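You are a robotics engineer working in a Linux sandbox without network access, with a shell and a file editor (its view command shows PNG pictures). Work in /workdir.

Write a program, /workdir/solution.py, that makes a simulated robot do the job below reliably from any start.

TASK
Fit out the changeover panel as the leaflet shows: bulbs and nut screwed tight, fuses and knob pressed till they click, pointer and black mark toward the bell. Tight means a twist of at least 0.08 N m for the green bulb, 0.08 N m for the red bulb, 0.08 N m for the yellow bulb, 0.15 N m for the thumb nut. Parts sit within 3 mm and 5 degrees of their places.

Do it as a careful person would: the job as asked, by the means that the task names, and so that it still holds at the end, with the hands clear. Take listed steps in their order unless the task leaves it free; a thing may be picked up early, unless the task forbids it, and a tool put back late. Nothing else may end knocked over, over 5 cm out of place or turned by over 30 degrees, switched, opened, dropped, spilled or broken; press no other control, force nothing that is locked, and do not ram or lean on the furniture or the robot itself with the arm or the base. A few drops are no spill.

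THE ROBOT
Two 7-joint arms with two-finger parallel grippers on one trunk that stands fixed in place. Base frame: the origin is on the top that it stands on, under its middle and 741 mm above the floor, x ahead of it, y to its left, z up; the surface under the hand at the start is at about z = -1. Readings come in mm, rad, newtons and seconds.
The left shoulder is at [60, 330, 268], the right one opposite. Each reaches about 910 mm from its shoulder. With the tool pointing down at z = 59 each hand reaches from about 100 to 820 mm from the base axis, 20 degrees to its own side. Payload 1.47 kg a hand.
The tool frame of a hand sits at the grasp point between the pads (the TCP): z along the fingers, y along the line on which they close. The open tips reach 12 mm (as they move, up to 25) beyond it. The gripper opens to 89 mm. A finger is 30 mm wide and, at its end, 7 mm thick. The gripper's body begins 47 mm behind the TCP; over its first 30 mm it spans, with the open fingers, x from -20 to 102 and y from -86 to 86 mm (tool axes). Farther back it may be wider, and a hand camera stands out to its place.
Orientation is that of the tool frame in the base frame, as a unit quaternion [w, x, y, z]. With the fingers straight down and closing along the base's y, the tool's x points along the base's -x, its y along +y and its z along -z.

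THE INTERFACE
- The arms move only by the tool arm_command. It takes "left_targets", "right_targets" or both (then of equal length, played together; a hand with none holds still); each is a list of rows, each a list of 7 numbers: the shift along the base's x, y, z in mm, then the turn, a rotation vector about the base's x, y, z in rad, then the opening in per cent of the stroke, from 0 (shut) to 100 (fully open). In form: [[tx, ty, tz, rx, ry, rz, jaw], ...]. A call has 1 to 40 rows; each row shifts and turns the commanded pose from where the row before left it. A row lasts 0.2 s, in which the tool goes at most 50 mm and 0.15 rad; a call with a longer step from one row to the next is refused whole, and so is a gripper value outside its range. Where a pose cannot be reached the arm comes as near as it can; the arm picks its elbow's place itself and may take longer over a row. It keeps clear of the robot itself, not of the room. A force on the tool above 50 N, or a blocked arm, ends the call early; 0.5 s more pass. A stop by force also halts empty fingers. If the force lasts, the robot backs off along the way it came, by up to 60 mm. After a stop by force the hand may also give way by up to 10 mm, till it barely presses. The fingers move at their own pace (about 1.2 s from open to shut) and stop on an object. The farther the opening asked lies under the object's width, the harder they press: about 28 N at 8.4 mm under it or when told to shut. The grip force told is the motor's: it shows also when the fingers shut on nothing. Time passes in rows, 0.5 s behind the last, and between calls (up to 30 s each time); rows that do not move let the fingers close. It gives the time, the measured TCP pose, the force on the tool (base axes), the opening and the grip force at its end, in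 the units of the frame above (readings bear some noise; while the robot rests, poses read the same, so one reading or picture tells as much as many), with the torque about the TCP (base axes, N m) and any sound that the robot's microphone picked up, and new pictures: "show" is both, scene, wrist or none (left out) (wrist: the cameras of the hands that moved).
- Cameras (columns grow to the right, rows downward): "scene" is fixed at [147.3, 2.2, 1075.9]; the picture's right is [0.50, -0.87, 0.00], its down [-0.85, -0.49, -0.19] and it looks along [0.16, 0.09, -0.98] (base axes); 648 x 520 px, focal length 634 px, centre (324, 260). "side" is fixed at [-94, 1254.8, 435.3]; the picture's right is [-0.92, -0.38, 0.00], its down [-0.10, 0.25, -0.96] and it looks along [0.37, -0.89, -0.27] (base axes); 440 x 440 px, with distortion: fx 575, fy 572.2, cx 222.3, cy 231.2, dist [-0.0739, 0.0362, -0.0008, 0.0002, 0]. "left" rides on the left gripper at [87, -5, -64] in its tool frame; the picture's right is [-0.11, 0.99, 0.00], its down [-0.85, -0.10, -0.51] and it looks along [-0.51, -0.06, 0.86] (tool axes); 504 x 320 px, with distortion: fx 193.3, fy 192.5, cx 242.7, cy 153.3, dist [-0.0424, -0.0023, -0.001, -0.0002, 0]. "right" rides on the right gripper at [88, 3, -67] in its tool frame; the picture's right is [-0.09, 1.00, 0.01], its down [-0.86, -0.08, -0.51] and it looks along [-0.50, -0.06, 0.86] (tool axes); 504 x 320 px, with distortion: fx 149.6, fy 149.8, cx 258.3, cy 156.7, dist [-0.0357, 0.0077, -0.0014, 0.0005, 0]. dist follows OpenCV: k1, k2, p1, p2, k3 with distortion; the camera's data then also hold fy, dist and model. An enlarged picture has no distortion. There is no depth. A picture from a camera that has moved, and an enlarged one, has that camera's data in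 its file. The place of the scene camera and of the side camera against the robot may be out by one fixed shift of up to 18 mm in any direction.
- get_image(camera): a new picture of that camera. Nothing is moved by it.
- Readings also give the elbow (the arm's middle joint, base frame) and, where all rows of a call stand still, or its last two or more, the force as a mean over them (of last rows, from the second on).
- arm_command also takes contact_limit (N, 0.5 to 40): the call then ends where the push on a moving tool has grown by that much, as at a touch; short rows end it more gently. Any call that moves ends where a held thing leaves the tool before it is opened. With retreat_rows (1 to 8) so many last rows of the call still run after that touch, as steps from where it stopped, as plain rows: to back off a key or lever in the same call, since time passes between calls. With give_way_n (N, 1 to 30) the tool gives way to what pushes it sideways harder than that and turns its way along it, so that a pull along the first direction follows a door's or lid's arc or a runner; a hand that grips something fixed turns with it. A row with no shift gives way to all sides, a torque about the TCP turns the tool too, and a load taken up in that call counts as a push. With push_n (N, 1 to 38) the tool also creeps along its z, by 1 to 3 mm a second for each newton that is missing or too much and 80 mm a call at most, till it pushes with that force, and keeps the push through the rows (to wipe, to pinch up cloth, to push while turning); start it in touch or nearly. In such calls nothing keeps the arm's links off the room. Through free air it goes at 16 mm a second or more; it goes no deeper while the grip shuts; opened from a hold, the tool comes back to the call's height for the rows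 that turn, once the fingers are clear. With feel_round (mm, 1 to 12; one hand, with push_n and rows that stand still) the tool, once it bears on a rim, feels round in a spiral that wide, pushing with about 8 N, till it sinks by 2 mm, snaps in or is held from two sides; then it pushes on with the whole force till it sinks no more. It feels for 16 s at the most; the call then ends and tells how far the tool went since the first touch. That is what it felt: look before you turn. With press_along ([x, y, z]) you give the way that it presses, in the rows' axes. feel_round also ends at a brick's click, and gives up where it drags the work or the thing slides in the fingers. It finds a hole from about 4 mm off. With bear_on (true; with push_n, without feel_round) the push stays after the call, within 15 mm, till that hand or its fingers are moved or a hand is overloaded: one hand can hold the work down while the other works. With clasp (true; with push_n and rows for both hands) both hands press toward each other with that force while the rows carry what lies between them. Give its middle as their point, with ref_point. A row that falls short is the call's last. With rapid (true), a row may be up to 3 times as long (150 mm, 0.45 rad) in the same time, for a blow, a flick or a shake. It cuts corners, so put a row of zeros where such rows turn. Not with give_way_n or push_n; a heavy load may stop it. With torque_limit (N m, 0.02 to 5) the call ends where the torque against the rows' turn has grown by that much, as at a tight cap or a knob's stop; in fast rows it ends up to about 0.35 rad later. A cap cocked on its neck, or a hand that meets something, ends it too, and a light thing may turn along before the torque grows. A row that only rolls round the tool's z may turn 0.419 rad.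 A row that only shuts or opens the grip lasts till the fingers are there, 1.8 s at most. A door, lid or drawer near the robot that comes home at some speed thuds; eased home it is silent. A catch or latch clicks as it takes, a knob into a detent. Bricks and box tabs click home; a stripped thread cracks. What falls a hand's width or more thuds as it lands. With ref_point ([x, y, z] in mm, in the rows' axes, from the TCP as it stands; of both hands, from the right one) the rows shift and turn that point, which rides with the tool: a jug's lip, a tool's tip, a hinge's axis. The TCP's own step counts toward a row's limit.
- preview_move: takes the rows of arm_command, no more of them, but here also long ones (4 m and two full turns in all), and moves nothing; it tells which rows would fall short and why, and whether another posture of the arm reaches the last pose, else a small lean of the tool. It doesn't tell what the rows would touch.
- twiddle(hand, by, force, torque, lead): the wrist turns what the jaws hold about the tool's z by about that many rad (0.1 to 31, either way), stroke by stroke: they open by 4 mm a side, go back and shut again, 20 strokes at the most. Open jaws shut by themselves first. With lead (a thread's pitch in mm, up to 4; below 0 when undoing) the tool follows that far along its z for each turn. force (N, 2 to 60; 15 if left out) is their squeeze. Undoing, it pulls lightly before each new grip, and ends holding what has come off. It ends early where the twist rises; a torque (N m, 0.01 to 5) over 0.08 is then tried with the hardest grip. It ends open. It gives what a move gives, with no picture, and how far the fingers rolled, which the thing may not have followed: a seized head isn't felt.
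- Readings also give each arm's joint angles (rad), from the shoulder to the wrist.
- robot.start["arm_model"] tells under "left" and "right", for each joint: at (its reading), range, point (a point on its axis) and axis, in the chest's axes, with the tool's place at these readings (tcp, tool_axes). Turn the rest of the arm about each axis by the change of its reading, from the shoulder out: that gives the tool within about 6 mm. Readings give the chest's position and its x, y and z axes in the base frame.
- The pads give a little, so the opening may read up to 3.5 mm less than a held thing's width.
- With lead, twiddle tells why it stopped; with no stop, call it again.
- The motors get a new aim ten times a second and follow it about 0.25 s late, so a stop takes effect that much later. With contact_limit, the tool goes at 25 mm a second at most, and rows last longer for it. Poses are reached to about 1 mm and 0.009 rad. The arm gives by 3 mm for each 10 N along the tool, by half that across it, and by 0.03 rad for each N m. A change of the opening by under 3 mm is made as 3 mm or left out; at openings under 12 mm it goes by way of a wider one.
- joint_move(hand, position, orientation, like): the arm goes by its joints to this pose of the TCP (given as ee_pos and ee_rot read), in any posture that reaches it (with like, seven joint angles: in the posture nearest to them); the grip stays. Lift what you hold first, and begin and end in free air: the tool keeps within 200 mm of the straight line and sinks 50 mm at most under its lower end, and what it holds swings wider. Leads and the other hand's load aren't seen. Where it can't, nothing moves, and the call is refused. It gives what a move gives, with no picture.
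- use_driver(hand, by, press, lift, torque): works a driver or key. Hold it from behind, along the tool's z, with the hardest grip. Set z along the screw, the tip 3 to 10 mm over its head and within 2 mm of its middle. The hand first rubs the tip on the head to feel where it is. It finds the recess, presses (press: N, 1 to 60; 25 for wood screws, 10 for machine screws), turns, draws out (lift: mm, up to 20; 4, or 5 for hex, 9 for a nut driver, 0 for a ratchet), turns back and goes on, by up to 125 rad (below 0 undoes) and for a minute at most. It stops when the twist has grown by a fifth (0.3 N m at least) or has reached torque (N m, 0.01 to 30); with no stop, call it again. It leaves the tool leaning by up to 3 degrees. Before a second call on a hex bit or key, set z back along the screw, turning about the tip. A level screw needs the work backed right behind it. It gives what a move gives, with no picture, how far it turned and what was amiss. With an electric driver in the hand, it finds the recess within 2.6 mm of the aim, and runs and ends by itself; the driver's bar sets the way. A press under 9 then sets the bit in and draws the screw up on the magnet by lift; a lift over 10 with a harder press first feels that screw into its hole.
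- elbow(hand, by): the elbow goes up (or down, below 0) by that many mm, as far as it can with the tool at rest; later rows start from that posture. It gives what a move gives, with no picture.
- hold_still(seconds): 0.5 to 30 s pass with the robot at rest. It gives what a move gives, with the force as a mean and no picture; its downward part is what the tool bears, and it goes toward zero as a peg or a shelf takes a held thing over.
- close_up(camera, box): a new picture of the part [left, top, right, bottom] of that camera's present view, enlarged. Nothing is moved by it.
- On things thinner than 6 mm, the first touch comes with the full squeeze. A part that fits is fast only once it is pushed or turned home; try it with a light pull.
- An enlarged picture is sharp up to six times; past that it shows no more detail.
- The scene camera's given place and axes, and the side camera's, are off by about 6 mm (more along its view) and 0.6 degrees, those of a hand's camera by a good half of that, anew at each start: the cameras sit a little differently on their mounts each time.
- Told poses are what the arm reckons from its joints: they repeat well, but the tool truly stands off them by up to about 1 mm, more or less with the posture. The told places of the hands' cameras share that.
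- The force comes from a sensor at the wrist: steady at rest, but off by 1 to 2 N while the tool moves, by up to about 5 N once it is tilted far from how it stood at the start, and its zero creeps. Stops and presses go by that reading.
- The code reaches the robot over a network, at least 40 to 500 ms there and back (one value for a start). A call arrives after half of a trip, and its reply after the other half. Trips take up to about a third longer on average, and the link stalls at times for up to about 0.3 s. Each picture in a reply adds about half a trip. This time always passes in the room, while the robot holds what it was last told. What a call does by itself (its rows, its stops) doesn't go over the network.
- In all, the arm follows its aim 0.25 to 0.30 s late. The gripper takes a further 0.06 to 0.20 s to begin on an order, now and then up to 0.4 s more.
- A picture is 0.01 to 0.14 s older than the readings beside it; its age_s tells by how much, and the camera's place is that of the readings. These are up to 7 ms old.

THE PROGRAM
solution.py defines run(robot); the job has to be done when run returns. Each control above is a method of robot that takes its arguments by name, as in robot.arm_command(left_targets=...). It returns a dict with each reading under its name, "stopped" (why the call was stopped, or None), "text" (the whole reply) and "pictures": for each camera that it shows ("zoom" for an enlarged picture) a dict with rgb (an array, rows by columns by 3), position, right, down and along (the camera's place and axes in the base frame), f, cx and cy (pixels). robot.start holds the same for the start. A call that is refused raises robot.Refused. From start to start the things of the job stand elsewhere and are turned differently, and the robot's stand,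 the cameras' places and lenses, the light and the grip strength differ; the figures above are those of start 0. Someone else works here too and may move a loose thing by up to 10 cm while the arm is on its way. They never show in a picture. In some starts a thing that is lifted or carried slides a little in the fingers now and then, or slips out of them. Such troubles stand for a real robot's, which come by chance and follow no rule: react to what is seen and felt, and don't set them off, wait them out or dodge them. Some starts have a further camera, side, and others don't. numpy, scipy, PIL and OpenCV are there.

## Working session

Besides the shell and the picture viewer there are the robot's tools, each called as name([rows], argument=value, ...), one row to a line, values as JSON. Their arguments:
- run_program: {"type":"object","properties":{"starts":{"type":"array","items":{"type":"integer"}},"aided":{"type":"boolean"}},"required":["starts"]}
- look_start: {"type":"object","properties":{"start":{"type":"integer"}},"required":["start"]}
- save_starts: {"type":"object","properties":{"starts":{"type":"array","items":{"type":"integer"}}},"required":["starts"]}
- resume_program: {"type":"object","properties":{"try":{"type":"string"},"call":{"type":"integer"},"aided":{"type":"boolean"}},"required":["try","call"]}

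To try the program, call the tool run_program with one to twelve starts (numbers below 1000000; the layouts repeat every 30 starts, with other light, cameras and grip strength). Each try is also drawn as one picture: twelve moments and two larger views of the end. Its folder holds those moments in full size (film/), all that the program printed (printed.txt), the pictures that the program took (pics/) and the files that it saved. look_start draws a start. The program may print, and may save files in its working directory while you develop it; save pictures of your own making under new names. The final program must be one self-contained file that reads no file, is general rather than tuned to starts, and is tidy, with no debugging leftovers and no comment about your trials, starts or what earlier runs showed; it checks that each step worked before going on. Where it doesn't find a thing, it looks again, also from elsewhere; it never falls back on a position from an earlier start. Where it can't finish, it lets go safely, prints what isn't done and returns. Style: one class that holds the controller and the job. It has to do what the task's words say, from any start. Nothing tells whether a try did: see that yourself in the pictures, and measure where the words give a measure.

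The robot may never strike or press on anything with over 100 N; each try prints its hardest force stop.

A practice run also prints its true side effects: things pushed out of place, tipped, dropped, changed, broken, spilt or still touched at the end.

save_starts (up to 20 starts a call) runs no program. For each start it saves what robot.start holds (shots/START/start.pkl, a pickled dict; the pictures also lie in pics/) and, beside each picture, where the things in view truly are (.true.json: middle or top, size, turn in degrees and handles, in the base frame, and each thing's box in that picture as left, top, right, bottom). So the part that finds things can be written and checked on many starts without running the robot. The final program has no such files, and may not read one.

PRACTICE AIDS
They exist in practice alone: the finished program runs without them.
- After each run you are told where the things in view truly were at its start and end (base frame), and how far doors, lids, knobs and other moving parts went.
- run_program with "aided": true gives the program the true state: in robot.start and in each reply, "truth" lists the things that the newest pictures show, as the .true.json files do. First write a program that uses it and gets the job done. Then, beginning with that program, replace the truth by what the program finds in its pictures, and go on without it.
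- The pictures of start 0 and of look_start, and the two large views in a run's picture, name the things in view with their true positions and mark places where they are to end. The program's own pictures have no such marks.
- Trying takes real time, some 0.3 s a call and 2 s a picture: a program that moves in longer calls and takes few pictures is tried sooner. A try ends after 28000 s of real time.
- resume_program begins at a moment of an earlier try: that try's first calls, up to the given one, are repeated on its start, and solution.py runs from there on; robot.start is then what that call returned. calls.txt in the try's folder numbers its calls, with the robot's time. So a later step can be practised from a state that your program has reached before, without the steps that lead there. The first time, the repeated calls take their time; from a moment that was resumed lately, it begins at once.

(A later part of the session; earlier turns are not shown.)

View /tmp/a.png

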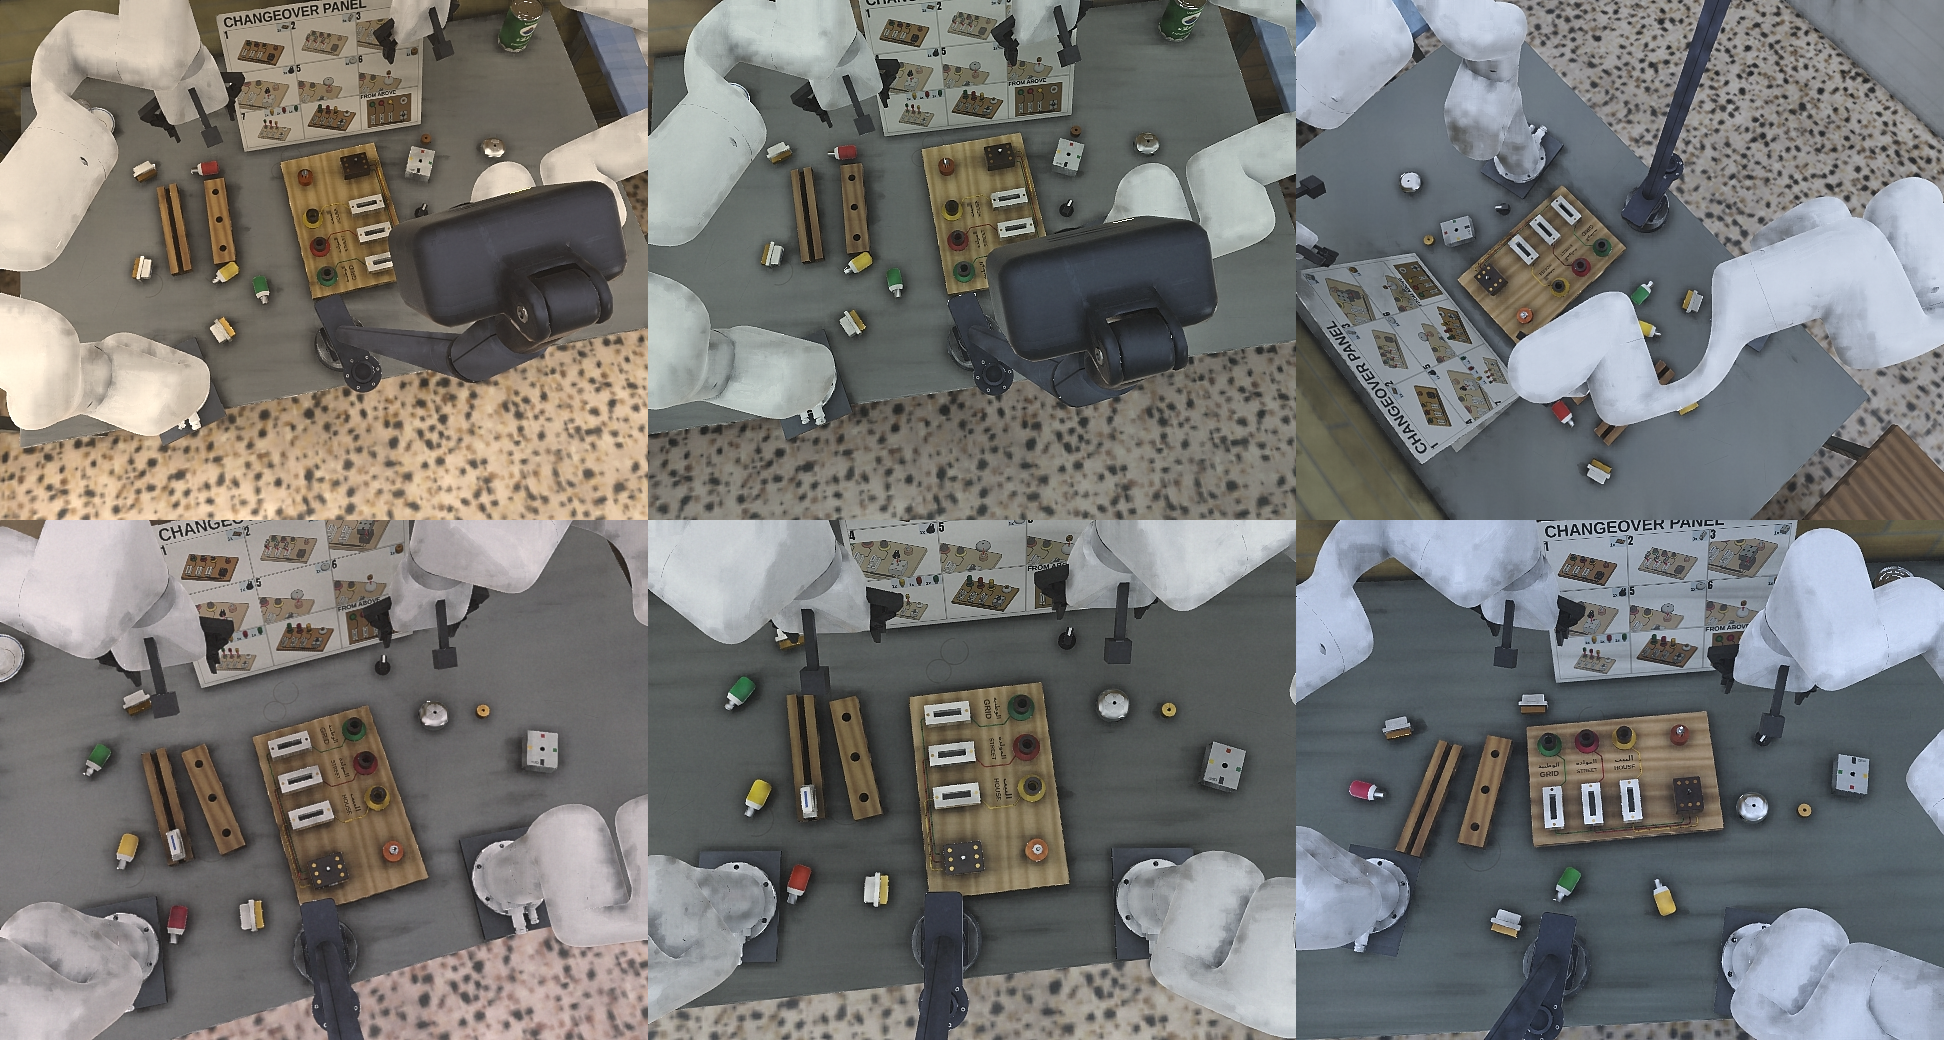

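```bash
cd /workdir && cat src/b_kit.py src/c_vision.py
```

```text
# ---------------------------------------------------------------- the kit

# The panel's frame: origin under its middle, y from the fuses toward the lamps and the bell.
COLUMNS = {"green": -124.8, "red": -57.8, "yellow": 9.2}
BOARD_TOP, BASE_TOP, SOCKET_TOP, SHOULDER_TOP, STUD_TOP = 22, 42, 49, 52, 65
BASE_Y, SOCKET_Y = -50, 70
SWITCH, POST = {"x": 108, "y": -50}, {"x": 108, "y": 64}


def panel_shape():
    solids = [box(330, 220, 0, BOARD_TOP, rounding=2),
              box(46.4, 58.4, BOARD_TOP - 2, 48, rounding=1.5, **SWITCH),
              lathe((3, 48), (3, 63.6), (1.9, STUD_TOP), sides=16, **SWITCH),
              lathe((17, BOARD_TOP), (17, 40), **POST),
              lathe((7, 40), (7, SHOULDER_TOP), **POST),
              lathe((2.9, SHOULDER_TOP), (2.9, 63.6), (1.9, STUD_TOP), sides=16, **POST)]
    marks = [lathe((17, 40), **POST), lathe((7, SHOULDER_TOP), **POST)]
    marks += [lathe((3, 48.2), x=SWITCH["x"] + dx, y=SWITCH["y"] + dy, sides=16)
              for dx in (-14, 0, 14) for dy in (-20, 20)]
    for x in COLUMNS.values():
        socket = {"x": x, "y": SOCKET_Y}
        solids += [lathe((22, BOARD_TOP), (22, 26), (14.5, 31), **socket),
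                   lathe((14, 31), (14, SOCKET_TOP), **socket),
                   box(32, 72, BOARD_TOP, BASE_TOP - 0.2, x, BASE_Y)]
        marks += [lathe((22, 26), **socket), lathe((14, SOCKET_TOP), **socket),
                  lathe((8, SOCKET_TOP), **socket),
                  box(32, 72, BASE_TOP - 0.2, BASE_TOP - 0.2, x, BASE_Y),
                  box(10.6, 44.4, BASE_TOP - 0.2, BASE_TOP - 0.2, x, BASE_Y)]
        marks += [lathe((2.5, BASE_TOP + 0.2), x=x, y=BASE_Y + dy, sides=16) for dy in (-31, 31)]
    return shape(solids, marks, [box(331.5, 221.5, 0, 4)])  # the board's lower edge is lost in its shadow


LEAFLET_LEAN = shift(0, -76, 0) @ turn(X, 60)
# Each part's frame: origin under its middle and z up, as it sits on the panel.
SHAPES = {
    "panel": panel_shape(),
    "leaflet": shape([apply(LEAFLET_LEAN, box(420, 304, -2, 0, 0, 152))]),
    "tea glass": shape([lathe((30, 0), (52, 19))], [lathe((52, 19))], [lathe((25, 0), (25, 90))]),
    "tin": shape([lathe((37, 0), (37, 108))], [lathe((37, 108))]),
    "bulb block": shape([box(45, 200, 0, 24)],
                        [box(45, 200, 24, 24), *(lathe((7.4, 24), y=y) for y in (-68, 0, 68))]),
    "grooved block": shape([box(44, 210, 0, 19)], [box(16.5, 210, 19, 19, x) for x in (-13.75, 13.75)]),
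    "fuse": shape([box(10, 44, 0, 12, rounding=1), box(22, 52, 12, 20, rounding=1.8),
                   box(16.2, 40, 20, 36, rounding=2.8)], [box(4, 26, 36.2, 36.2)]),
    "cover": shape([box(54, 66, 0, 30)],
                   [box(54, 66, 0, 0), box(48, 60, 0, 0), box(54, 66, 30, 30), lathe((4.4, 30)),
                    box(7, 12, 30.2, 30.2, 0, 25.6),
                    *(box(7, 7, 30.2, 30.2, x, y) for x, y in ((22, 0), (-22, 0), (0, -25)))]),
    "knob": shape([lathe((15, 0), (15, 5)), box(11.9, 32, 4, 21, 0, 1, rounding=1.1)],
                  [box(4.2, 14.2, 21.2, 21.2, 0, 9), lathe((4.05, 0))] * 3, is_black=True),
    "gong": shape([lathe((28.1, 0), (28, 10), (25.8, 14), (18, 17.3), (10, 19.2), (3.2, 20), sides=48)],
                  [lathe((28.1, 0), sides=48), *[lathe((3.2, 20))] * 6]),  # its hole shows far better than its rim
    "nut": shape([lathe((11.5, 0), (11.5, 14))], [lathe((11.5, 14)), lathe((3.2, 14)), lathe((3.2, 0))]),
    "bulb": shape([lathe((5.9, 0), (6.9, 1), (6.9, 15.2)), lathe((11, 15.2), (14.1, 23.4)),
                   lathe((14.1, 23.4), (14.1, 53), (13.6, 56), (10.8, 59.5), (5.6, 60.7))]),
}

# Points of each part and the colour that shows there; a bulb's glass has the bulb's own colour.
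TINTS = {
    "fuse": {"yellow": [(0, -12, 4), (0, 12, 4)], "pale": [(0, -10, 30), (0, 10, 30), (0, 23, 16), (0, -23, 16)]},
    "cover": {"red": [(0, -25, 30.2)], "green": [(-22, 0, 30.2)], "yellow": [(22, 0, 30.2)]},
    "knob": {"pale": [(0, 6, 21.2), (0, 12, 21.2)], "dark": [(0, -5, 21), (0, -10, 21)]},
    "gong": {},
    "nut": {"yellow": [(7, 0, 13), (-7, 0, 13), (0, 7, 13), (0, -7, 13)]},
    "bulb": {None: [(0, 0, 36), (0, 0, 44), (0, 0, 52)]},
}
ON_SIDE = turn(Y, -90)
ROUND = ("gong", "nut", "bulb")
MARKED = ("cover", "knob")
BLOCKS = ("bulb block", "grooved block")
CLUTTER = ("tea glass", "tin")


def lying(kind, attitude, yaws):
    """Poses of a thing that rests on the origin in an attitude, turned by each of yaws degrees."""
    points = apply(attitude, SHAPES[kind].points)
    low, high = points.min(0), points.max(0)
    return [turn(Z, yaw) @ shift(*-(low + high)[:2] / 2, -low[2]) @ attitude for yaw in yaws]


def stances(kind):
    """The poses in which a thing may lie on the table."""
    yaws = {"leaflet": range(-130, -49, 3), "panel": range(0, 360, 3),
            **dict.fromkeys(BLOCKS, range(0, 180, 3)), **dict.fromkeys(("gong", "nut", *CLUTTER), [0])}
    return lying(kind, ON_SIDE if kind in ("fuse", "bulb") else np.eye(4), yaws.get(kind, range(0, 360, 10)))


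def any_stances(kind):
    """Poses, some 15 degrees apart, for every way in which a part may have come to rest."""
    poses = []
    for tilt in range(0, 91 if kind == "nut" else 181, 15):
        count = 1 if kind in ROUND else max(1, 2 * round(5 * np.sin(np.radians(tilt)) + 0.3))
        for roll in np.arange(count) * 180 / count:
            poses += lying(kind, turn(Y, -tilt) @ turn(Z, roll), range(0, 360, 10))
    return np.array(poses)


def middle_of(kind, pose):
    points = SHAPES[kind].points
    return apply(pose, (points.min(0) + points.max(0)) / 2)


def tilt_of(pose):
    return degrees_between(pose[:3, 2], Z)


def skew(kind, a, b):
    """By how many degrees two poses of a part differ; a round part's turn about its axis does not count."""
    return degrees_between(a[:3, 2], b[:3, 2]) if kind in ROUND else np.degrees(norm(step_to(a, b)[3:]))


def plainest(kind, pose):
    """Of the poses in which a symmetrical part looks the same, the one whose x and z point up the most."""
    yaws = range(360) if kind in ROUND else (0, 180) if kind == "fuse" else (0,)
    if kind == "nut" and pose[2, 2] < 0:
        pose = pose @ shift(*2 * middle_of(kind, np.eye(4))) @ turn(X, 180)
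    return max((pose @ turn(Z, yaw) for yaw in yaws), key=lambda twin: twin[2, 0])


def seat(kind, x, y, z, yaws, rim, rest=0.0, push=5, colour=None, clicks=0, lead=None, torque=None):
    """A part's place on the panel, with each pose in which it fits there.

    Off its hole the part stops rim mm too high; in its hole it rests that high till it is fastened.
    """
    return SimpleNamespace(kind=kind, colour=colour, name=" ".join(filter(None, (colour, kind))),
                           poses=np.array([shift(x, y, z) @ turn(Z, yaw) for yaw in yaws]),
                           rim=rim, rest=rest, push=push, clicks=clicks, lead=lead, torque=torque)


ANY_WAY = range(0, 360, 15)
SEATS = [*(seat("fuse", x, BASE_Y, 30, (0, 180), rim=12, rest=6, push=12, clicks=24) for x in COLUMNS.values()),
         seat("cover", **SWITCH, z=BOARD_TOP, yaws=[0], rim=26),
         seat("knob", **SWITCH, z=52.8, yaws=[0], rim=12, rest=1.5, push=9, clicks=34),
         seat("gong", **POST, z=35, yaws=ANY_WAY, rim=13),
         seat("nut", **POST, z=55, yaws=ANY_WAY, rim=10, rest=5.3, lead=1.0, torque=0.22),
         *(seat("bulb", x, SOCKET_Y, 33.5, ANY_WAY, rim=15.5, rest=7, colour=colour, lead=2.8, torque=0.2)
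           for colour, x in COLUMNS.items())]


def grip(frames, width, face, avoid=None, cost=0.0):
    """A way to pinch a part along the y of each frame: pads on the face and off what is wider.

    Both are given as (half width, bottom, top) in the frame's x and z.
    """
    def spread(half, bottom, top):
        return np.array([(x, 0, z) for x in np.linspace(-half, half, 7) for z in np.linspace(bottom, top, 7)])

    return SimpleNamespace(frames=frames, width=width, face=spread(*face), avoid=avoid and spread(*avoid),
                           cost=cost)


def endwise(length):
    return [shift(0, 0, length / 2) @ turn(X, way) for way in (90, -90)]


ALONG, ACROSS, AROUND = ([turn(Z, yaw) for yaw in yaws] for yaws in ((0, 180), (90, 270), ANY_WAY))
GRIPS = {
    "fuse": [grip(ALONG, 40, (7, 25, 35), (11, 0, 20)), grip(ALONG, 52, (10, 13, 19)),
             grip(ACROSS, 16, (10, 23, 35), (26, 0, 20)), grip(ACROSS, 22, (16, 13, 19), cost=1),
             grip(endwise(36), 36, (4, -10, 10), cost=0.5)],
    "cover": [grip(ALONG, 66, (10, 13, 29)), grip(ACROSS, 54, (10, 13, 29))],
    "knob": [grip(ACROSS, 12, (10, 9, 20), (15, 0, 5)), grip(shift(*Y) @ ALONG, 32, (5, 6, 20), cost=2),
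             grip([frame for frame in AROUND if abs(frame[0, 1]) > 0.7], 30, (3, 1, 4), cost=2)],
    "gong": [grip(AROUND, 56, (6, 4, 9))],
    "nut": [grip(AROUND, 22.5, (0, 4, 14)), grip(endwise(14), 14, (7, -7, 7), cost=1)],
    "bulb": [grip(AROUND, 28, (0, 28, 50)), grip(endwise(61), 61, (3, -3, 3), cost=1)],
}

# ---------------------------------------------------------------- fitting shapes to pictures

def camera_pose(picture):
    pose = shift(*picture["position"])
    u, _, vt = np.linalg.svd(np.array([picture["right"], picture["down"], picture["along"]]).T)
    pose[:3, :3] = u @ vt
    return pose


def make_view(picture, pose, screens=()):
    """An enlarged picture with its camera's pose and the convex solids (camera frame) in its way."""
    rgb = np.asarray(picture["rgb"], np.float32)
    light = cv2.GaussianBlur(rgb + 30, (0, 0), 0.8)
    return SimpleNamespace(rgb=rgb, light=light, tone=np.log(light), pose=pose, f=picture["f"],
                           centre=np.array([picture["cx"], picture["cy"]]) - 0.5,
                           size=np.array(rgb.shape[1::-1]),
                           screens=[hull_planes(screen) for screen in screens], own_screens=len(screens))


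def project(view, points):
    """Pixels of points that are given in the camera's frame."""
    return view.centre + view.f * points[..., :2] / np.maximum(points[..., 2:], 5.0)


def pixels_of(view, points):
    return project(view, apply(inverse(view.pose), points))


def in_picture(view, pixels, margin=3):
    return ((pixels > margin) & (pixels < view.size - 1 - margin)).all(-1)


def sample(image, pixels):
    grid = np.asarray(pixels, np.float32).reshape(len(pixels), -1, 2)
    values = cv2.remap(image, grid, None, cv2.INTER_LINEAR, borderMode=cv2.BORDER_REPLICATE)
    return values.reshape(pixels.shape[:-1] + image.shape[2:])


def behind(hulls, eye, points, skin):
    """Which points a convex solid, shrunk by skin, hides from the eye."""
    hidden = np.zeros(len(points), bool)
    for planes in hulls:
        near = planes[:, :3] @ eye + planes[:, 3] + skin
        far = points @ planes[:, :3].T + planes[:, 3] + skin
        open_to_doubt = np.flatnonzero(~((near > 0) & (far > 0)).any(1))
        far = far[open_to_doubt]
        crossing = near / (near - far + 1e-12)
        enter = np.where(near > 0, crossing, 0).max(1)
        leave = np.where(far > 0, crossing, 1).min(1)
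        hidden[open_to_doubt[enter < leave]] = True
    return hidden


def outline(model, placed, view, spacing=4.0):
    """Samples along the visible edges of a model that is placed in the camera's frame."""
    seen = apply(placed, model.points)
    pixels = project(view, seen)
    firsts, seconds, shares, pieces = [], [], [], []
    for piece, (low, high) in enumerate(model.spans):
        ring = low + cv2.convexHull(pixels[low:high].astype(np.float32), returnPoints=False)[:, 0]
        after = np.roll(ring, -1)
        lengths = np.minimum(norm(pixels[after] - pixels[ring]), 1500.0) + 1e-9
        run = np.cumsum(lengths)
        count = max(8, int(run[-1] / spacing))
        stations = (np.arange(count) + 0.5) * run[-1] / count
        side = np.searchsorted(run, stations)
        firsts.append(ring[side])
        seconds.append(after[side])
        shares.append(1 - (run[side] - stations) / lengths[side])
        pieces.append(np.full(count, piece))
    first, second, share, piece = map(np.concatenate, (firsts, seconds, shares, pieces))
    points = seen[first] + share[:, None] * (seen[second] - seen[first])
    keep = in_picture(view, project(view, points)) & (np.minimum(seen[first, 2], seen[second, 2]) > 5)
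    back = inverse(placed)
    keep[keep] = ~behind(model.hulls, back[:3, 3], apply(back, points[keep]), 0.15)
    keep[keep] = ~behind(view.screens, np.zeros(3), points[keep], 0.0)
    if model.is_black:
        dark = keep & (piece < len(model.solids))
        keep[dark] = ~(behind(model.hulls, back[:3, 3], apply(back, 1.5 * points[dark]), 0.3)
                       | behind(view.screens[:view.own_screens], np.zeros(3), 1.5 * points[dark], 0.0))
    along = (pixels[second] - pixels[first])[keep]
    normals = np.c_[along[:, 1], -along[:, 0]] / (norm(along)[:, None] + 1e-9)
    return SimpleNamespace(first=first[keep], second=second[keep], share=share[keep, None],
                           normals=normals, pixels=project(view, points[keep]), scale=view.f / points[keep, 2])


def nearest_edges(view, edges, reach):
    """For each sample, the offset (pixels) and strength (0 to 1) of the best edge across it.

    An edge lies where the brightness changes fastest, and is as strong as the ratio of that change.
    """
    reach = np.maximum(reach * edges.scale, 1.5)[:, None]
    half = int(min(reach.max(), 40)) + 2
    offsets = np.arange(-half, half + 0.1, 0.5)
    tangents = edges.normals[:, ::-1] * [1, -1]
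    line = edges.pixels[:, None] + offsets[:, None] * edges.normals[:, None]
    light = sum(sample(view.light, line + k * tangents[:, None]) for k in (-1.5, 0, 1.5)) / 3
    slope = norm(light[:, 2:] - light[:, :-2])
    before, here, after = slope[:, :-2], slope[:, 1:-1], slope[:, 2:]
    ratio = norm(np.log(light[:, 3:-1] / light[:, 1:-3]))
    offsets = offsets[2:-2]
    strength = np.clip(ratio - 0.015, 0, None) / (ratio + 0.08) * ((here >= before) & (here > after))
    merit = strength * np.exp(-0.5 * (offsets / reach) ** 2) * (np.abs(offsets) <= reach + 0.5)
    best = np.arange(len(merit)), merit.argmax(1)
    bend = np.minimum(before[best] - 2 * here[best] + after[best], -1e-9)
    fine = np.clip(0.25 * (before[best] - after[best]) / bend, -0.25, 0.25)
    return offsets[best[1]] + fine, strength[best] * (merit[best] > 0)


def adjust(sightings, spread, reaches, spacing=4.0, guess=0.0):
    """Finds the unknowns that lay model edges on picture edges.

    sightings(unknowns) lists (model, its pose in the camera's frame, view); the unknowns start at
    guess and are believed within spread of zero. Edges are sought as far (mm) as each of reaches in
    turn. Gives the unknowns and, for each sighting, how well it matches, from 0 to 1.
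    """
    spread = np.asarray(spread, float)
    free = np.flatnonzero(spread)
    unknowns = np.zeros(len(spread)) + guess

    def misses(values, targets):
        found = []
        for (model, placed, view), (edges, goal, _) in zip(sightings(values), targets):
            points = model.points[edges.first] * (1 - edges.share) + model.points[edges.second] * edges.share
            found.append((project(view, apply(placed, points)) * edges.normals).sum(1) - goal)
        return found

    for reach in reaches:
        targets = []
        for model, placed, view in sightings(unknowns):
            edges = outline(model, placed, view, spacing)
            offset, strength = nearest_edges(view, edges, reach) if len(edges.pixels) else np.zeros((2, 0))
            targets.append((edges, (edges.pixels * edges.normals).sum(1) + offset, strength))
        miss = np.concatenate(misses(unknowns, targets))
        strength = np.concatenate([target[2] for target in targets])
        width = np.maximum(0.3 * reach * np.concatenate([target[0].scale for target in targets]), 0.5)
        slopes = np.array([np.concatenate(misses(unknowns + 1e-3 * spread * (np.arange(len(spread)) == k),
                                                 targets)) - miss for k in free]).T / 1e-3
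        step = np.zeros(len(free))
        for _ in range(5):
            weight = 0.2 * strength / width ** 2 / (1 + ((miss + slopes @ step) / width / 2) ** 2) ** 2
            step = -np.linalg.solve(slopes.T * weight @ slopes + np.eye(len(free)),
                                    slopes.T @ (weight * miss) + unknowns[free] / spread[free])
        unknowns[free] += step * spread[free]
    matches = [np.sum(np.minimum(2 * strength, 1) * np.exp(-0.5 * (miss / np.maximum(0.3 * edges.scale, 1.2)) ** 2))
               / max(len(miss), 25) for miss, (edges, _, strength) in zip(misses(unknowns, targets), targets)]
    return unknowns, matches


def fit_pose(model, pose, views, spread, reaches, axes=np.eye(4)):
    """Refines a pose, free by spread along and about the given axes. Also gives the mean match."""
    middle = shift(*(model.points.min(0) + model.points.max(0)) / 2)
    start, back = inverse(axes) @ pose @ middle, inverse(middle)

    def posed(step):
        return axes @ nudged(start, step) @ back

    step, matches = adjust(lambda step: [(model, inverse(view.pose) @ posed(step), view) for view in views],
                           spread, reaches, spacing=3.0)
    return posed(step), float(np.mean(matches))


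def plan_view(view, spot, extent, grain):
    """The view turned straight down and cut to a square around spot, grain mm to the pixel.

    Its field holds the edges' doubled directions, each of a length up to 1.
    """
    pose = shift(*view.pose[:3, 3]) @ DOWN
    local = apply(inverse(pose), spot)
    half = int(extent / grain)
    plan = SimpleNamespace(pose=pose, f=local[2] / grain, centre=half - local[:2] / grain,
                           size=np.array([2 * half + 1] * 2), screens=[], own_screens=0)
    steps = (np.arange(4 * half + 2) - 0.5) * grain / 2 - half * grain
    pixels = pixels_of(view, spot + np.stack(np.broadcast_arrays(-steps, steps[:, None], 0), -1))
    coarseness = view.f / norm(local) * grain / 4
    tone = sample(cv2.GaussianBlur(view.tone, (0, 0), coarseness) if coarseness > 0.8 else view.tone, pixels)
    dx, dy = (cv2.Sobel(tone, -1, *order) / 4 for order in ((1, 0), (0, 1)))
    power = (dx * dx + dy * dy).sum(2)
    field = np.dstack([(dx * dx - dy * dy).sum(2), 2 * (dx * dy).sum(2)])
    field *= (in_picture(view, pixels) / (power + 0.015))[..., None]
    plan.field = cv2.resize(cv2.GaussianBlur(field, (0, 0), 1.0), tuple(plan.size),
                            interpolation=cv2.INTER_AREA)
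    return plan


def score_maps(model, stances, view, spot, radius, grain):
    """How well a model matches in each stance, at each point of a grid within radius of spot."""
    points = carried(np.array(stances), model.points)
    height = points[..., 2].max(1).mean() / 2
    middle = np.array(spot, float) + height * Z
    lean = norm((middle - view.pose[:3, 3])[:2]) / max(view.pose[2, 3] - middle[2], 1)
    size = 1.15 * norm(points[..., :2]).max() + min(lean, 3) * height + 5 * grain
    plan = plan_view(view, middle, radius + size, grain)
    room = int(radius / grain)
    scores = []
    for stance in stances:
        edges = outline(model, inverse(plan.pose) @ shift(*spot) @ stance, plan, spacing=1.0)
        doubled = (edges.normals[:, 0] + 1j * edges.normals[:, 1]) ** 2 / max(len(edges.pixels), 1)
        stencil = np.zeros((*(plan.size - 2 * room), 2), np.float32)
        column, row = np.clip(np.rint(edges.pixels).astype(int) - room, 0, len(stencil) - 1).T
        np.add.at(stencil, (row, column), np.c_[doubled.real, doubled.imag])
        scores.append(cv2.matchTemplate(plan.field, stencil, cv2.TM_CCORR))
    return np.array(scores)


def peaks_of(scores, stances, spot, grain, count):
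    """The best (score, pose) in score maps, each at a place of its own."""
    best = scores.max(0)
    room = len(best) // 2
    peaks = np.argwhere(best == ndimage.maximum_filter(best, 15))
    peaks = peaks[np.argsort(-best[tuple(peaks.T)])[:count]]
    return [(best[row, column], shift(*(spot + grain * np.array([room - column, row - room, 0])))
             @ stances[scores[:, row, column].argmax()]) for row, column in peaks]


def search(model, stances, view, spot, radius, grain, count=1):
    """The likeliest (score, pose) of a model within radius of spot, lying in one of the stances."""
    return peaks_of(score_maps(model, stances, view, spot, radius, grain), stances, spot, grain, count)


def tint_of(rgb):
    """The name of a colour that is given as a multiple of the table's."""
    red, green, blue = rgb
    if red > 1.7 * green and red > 1.5 * blue:
        return "red"
    if green > 1.3 * red and green > 1.1 * blue:
        return "green"
    if min(red, green) > 1.3 * blue:
        return "yellow"
    return "pale" if rgb.mean() > 1.1 else "dark"


def tint_match(kind, colour, pose, view, grey):
    """The share of a part's visible colour points that have their colour in the view."""
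    placed = inverse(view.pose) @ pose
    eye, agreed = inverse(placed)[:3, 3], []
    for tint, points in TINTS.get(kind, {}).items():
        for point in np.array(points, float):
            others = [planes for planes in SHAPES[kind].hulls if (planes @ [*point, 1]).max() > 0]
            seen = apply(placed, point[None])
            pixel = project(view, seen)
            if in_picture(view, pixel) & ~behind(others, eye, point[None], 0) & ~behind(view.screens, 0 * X, seen, 0):
                agreed.append(tint_of((sample(view.rgb, pixel)[0] + 4) / (grey + 4)) == (tint or colour))
    return np.mean(agreed) if agreed else 1.0


def table_grey(view, spot):
    """The table's colour around a spot on it: the median of the duller pixels there."""
    ring = np.vstack([lathe((radius, 0)) for radius in (35, 45, 60, 80)]) + spot
    pixels = np.clip(pixels_of(view, ring), 0, view.size - 1)
    colours = sample(view.rgb, pixels)
    dull = (np.ptp(colours, axis=1) < 0.3 * colours.max(1)) & (colours.mean(1) > 45) & (colours.mean(1) < 165)
    return np.median(colours[dull], axis=0) if dull.sum() > 10 else np.full(3, 85.0)


def new_part(kind, colour, pose, worth):
    return SimpleNamespace(kind=kind, colour=colour, pose=pose, worth=worth, seat=None, sounds=[],
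                           is_examined=False, is_fast=False)


def either_way(kind, pose):
    """The pose, and the half turn from it where only the part's marks tell the two apart."""
    return [pose, pose @ turn(Z, 180)] if kind in MARKED else [pose]


def lookalikes(kind, pose):
    """The poses in which a part has the same outline; the cover has it upside down, too."""
    flipped = [pose @ shift(*2 * middle_of(kind, np.eye(4))) @ turn(X, 180)] * (kind == "cover")
    return [twin for one in (pose, *flipped) for twin in either_way(kind, one)]


def colours_of(kind):
    return list(COLUMNS) if kind == "bulb" else [None]


def is_mistaken(part, pose, view):
    """Whether the colours in a view suit another bulb, or the part turned end for end, clearly better."""
    grey = table_grey(view, pose[:3, 3])
    best = max(tint_match(part.kind, colour, twin, view, grey)
               for twin in either_way(part.kind, pose) for colour in colours_of(part.kind))
    return best > 2 * tint_match(part.kind, part.colour, pose, view, grey) + 0.3


def detect(kind, view, spot, radius, count, obstacles=()):
    """What looks like the thing, lying flat within radius of spot and outside the obstacles."""
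    found = []
    for score, guess in search(SHAPES[kind], stances(kind), view, spot, radius, 2.5 if kind in BLOCKS else 1.5, count):
        middle = middle_of(kind, guess)
        if score < 0.22 or gaps(obstacles, middle) < 2:
            continue
        grey = table_grey(view, np.r_[middle[:2], spot[2]])
        for start in either_way(kind, guess):
            pose, match = fit_pose(SHAPES[kind], start, [view], [3, 3, 0.5, 0.01, 0.01, 0.15], (3, 2, 1.5, 1, 1))
            found += [new_part(kind, colour, pose, match + score + tint_match(kind, colour, pose, view, grey) - 1)
                      for colour in colours_of(kind)]
    return found


def locate(kind, colour, views, spots, obstacles):
    """The likeliest pose of a part that rests anyhow on one of the spots, the lowest first, from views all round."""
    model, guesses = SHAPES[kind], []
    for spot in spots:
        poses = any_stances(kind)
        scores = score_maps(model, poses, views[0], spot, 36, 2.0)
        kept = np.argsort(-scores.max((1, 2)))[:500]
        scores = scores[kept] + sum(score_maps(model, poses[kept], view, spot, 36, 2.0) for view in views[1:])
        for one, pose in zip(scores, poses[kept]):
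            guesses += peaks_of(one[None], [pose], spot, 2.0, 2)
    tried, found = [], []
    for _, guess in sorted(guesses, key=lambda peak: -peak[0])[:600]:
        points = apply(guess, model.points)
        if (len(tried) == 16 or any(norm(points[:, None] - other).min(1).mean() < 4 for other in tried)
                or gaps(obstacles, points.mean(0)) < 0):
            continue
        tried.append(points)
        rough, _ = fit_pose(model, guess, views, [8, 8, 8, 0.2, 0.2, 0.2], (6, 5, 4, 3, 2))
        for start in lookalikes(kind, rough):
            pose, match = fit_pose(model, start, views, [3, 3, 3, 0.1, 0.1, 0.1], (2, 1.5, 1, 0.7))
            tint = np.mean([tint_match(kind, colour, pose, view, table_grey(view, spots[0])) for view in views])
            points = np.vstack([apply(pose, model.points), middle_of(kind, pose)])
            heights = points[:, 2].min() - np.array(spots)[:, 2]
            afloat = min(gaps(obstacles, points).min(), heights[0], *np.abs(heights))
            worth = match + (0.05 if kind == "cover" else 0.4) * (tint - 1) - 0.02 * max(0, abs(afloat) - 2)
            found.append(new_part(kind, colour, plainest(kind, pose), worth))
    LOG("located", [(round(p.worth, 2), round(tilt_of(p.pose))) for p in sorted(found, key=lambda p: -p.worth)[:8]])
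    return max(found, key=worth_of, default=None)


def worth_of(part):
    return part.worth
```

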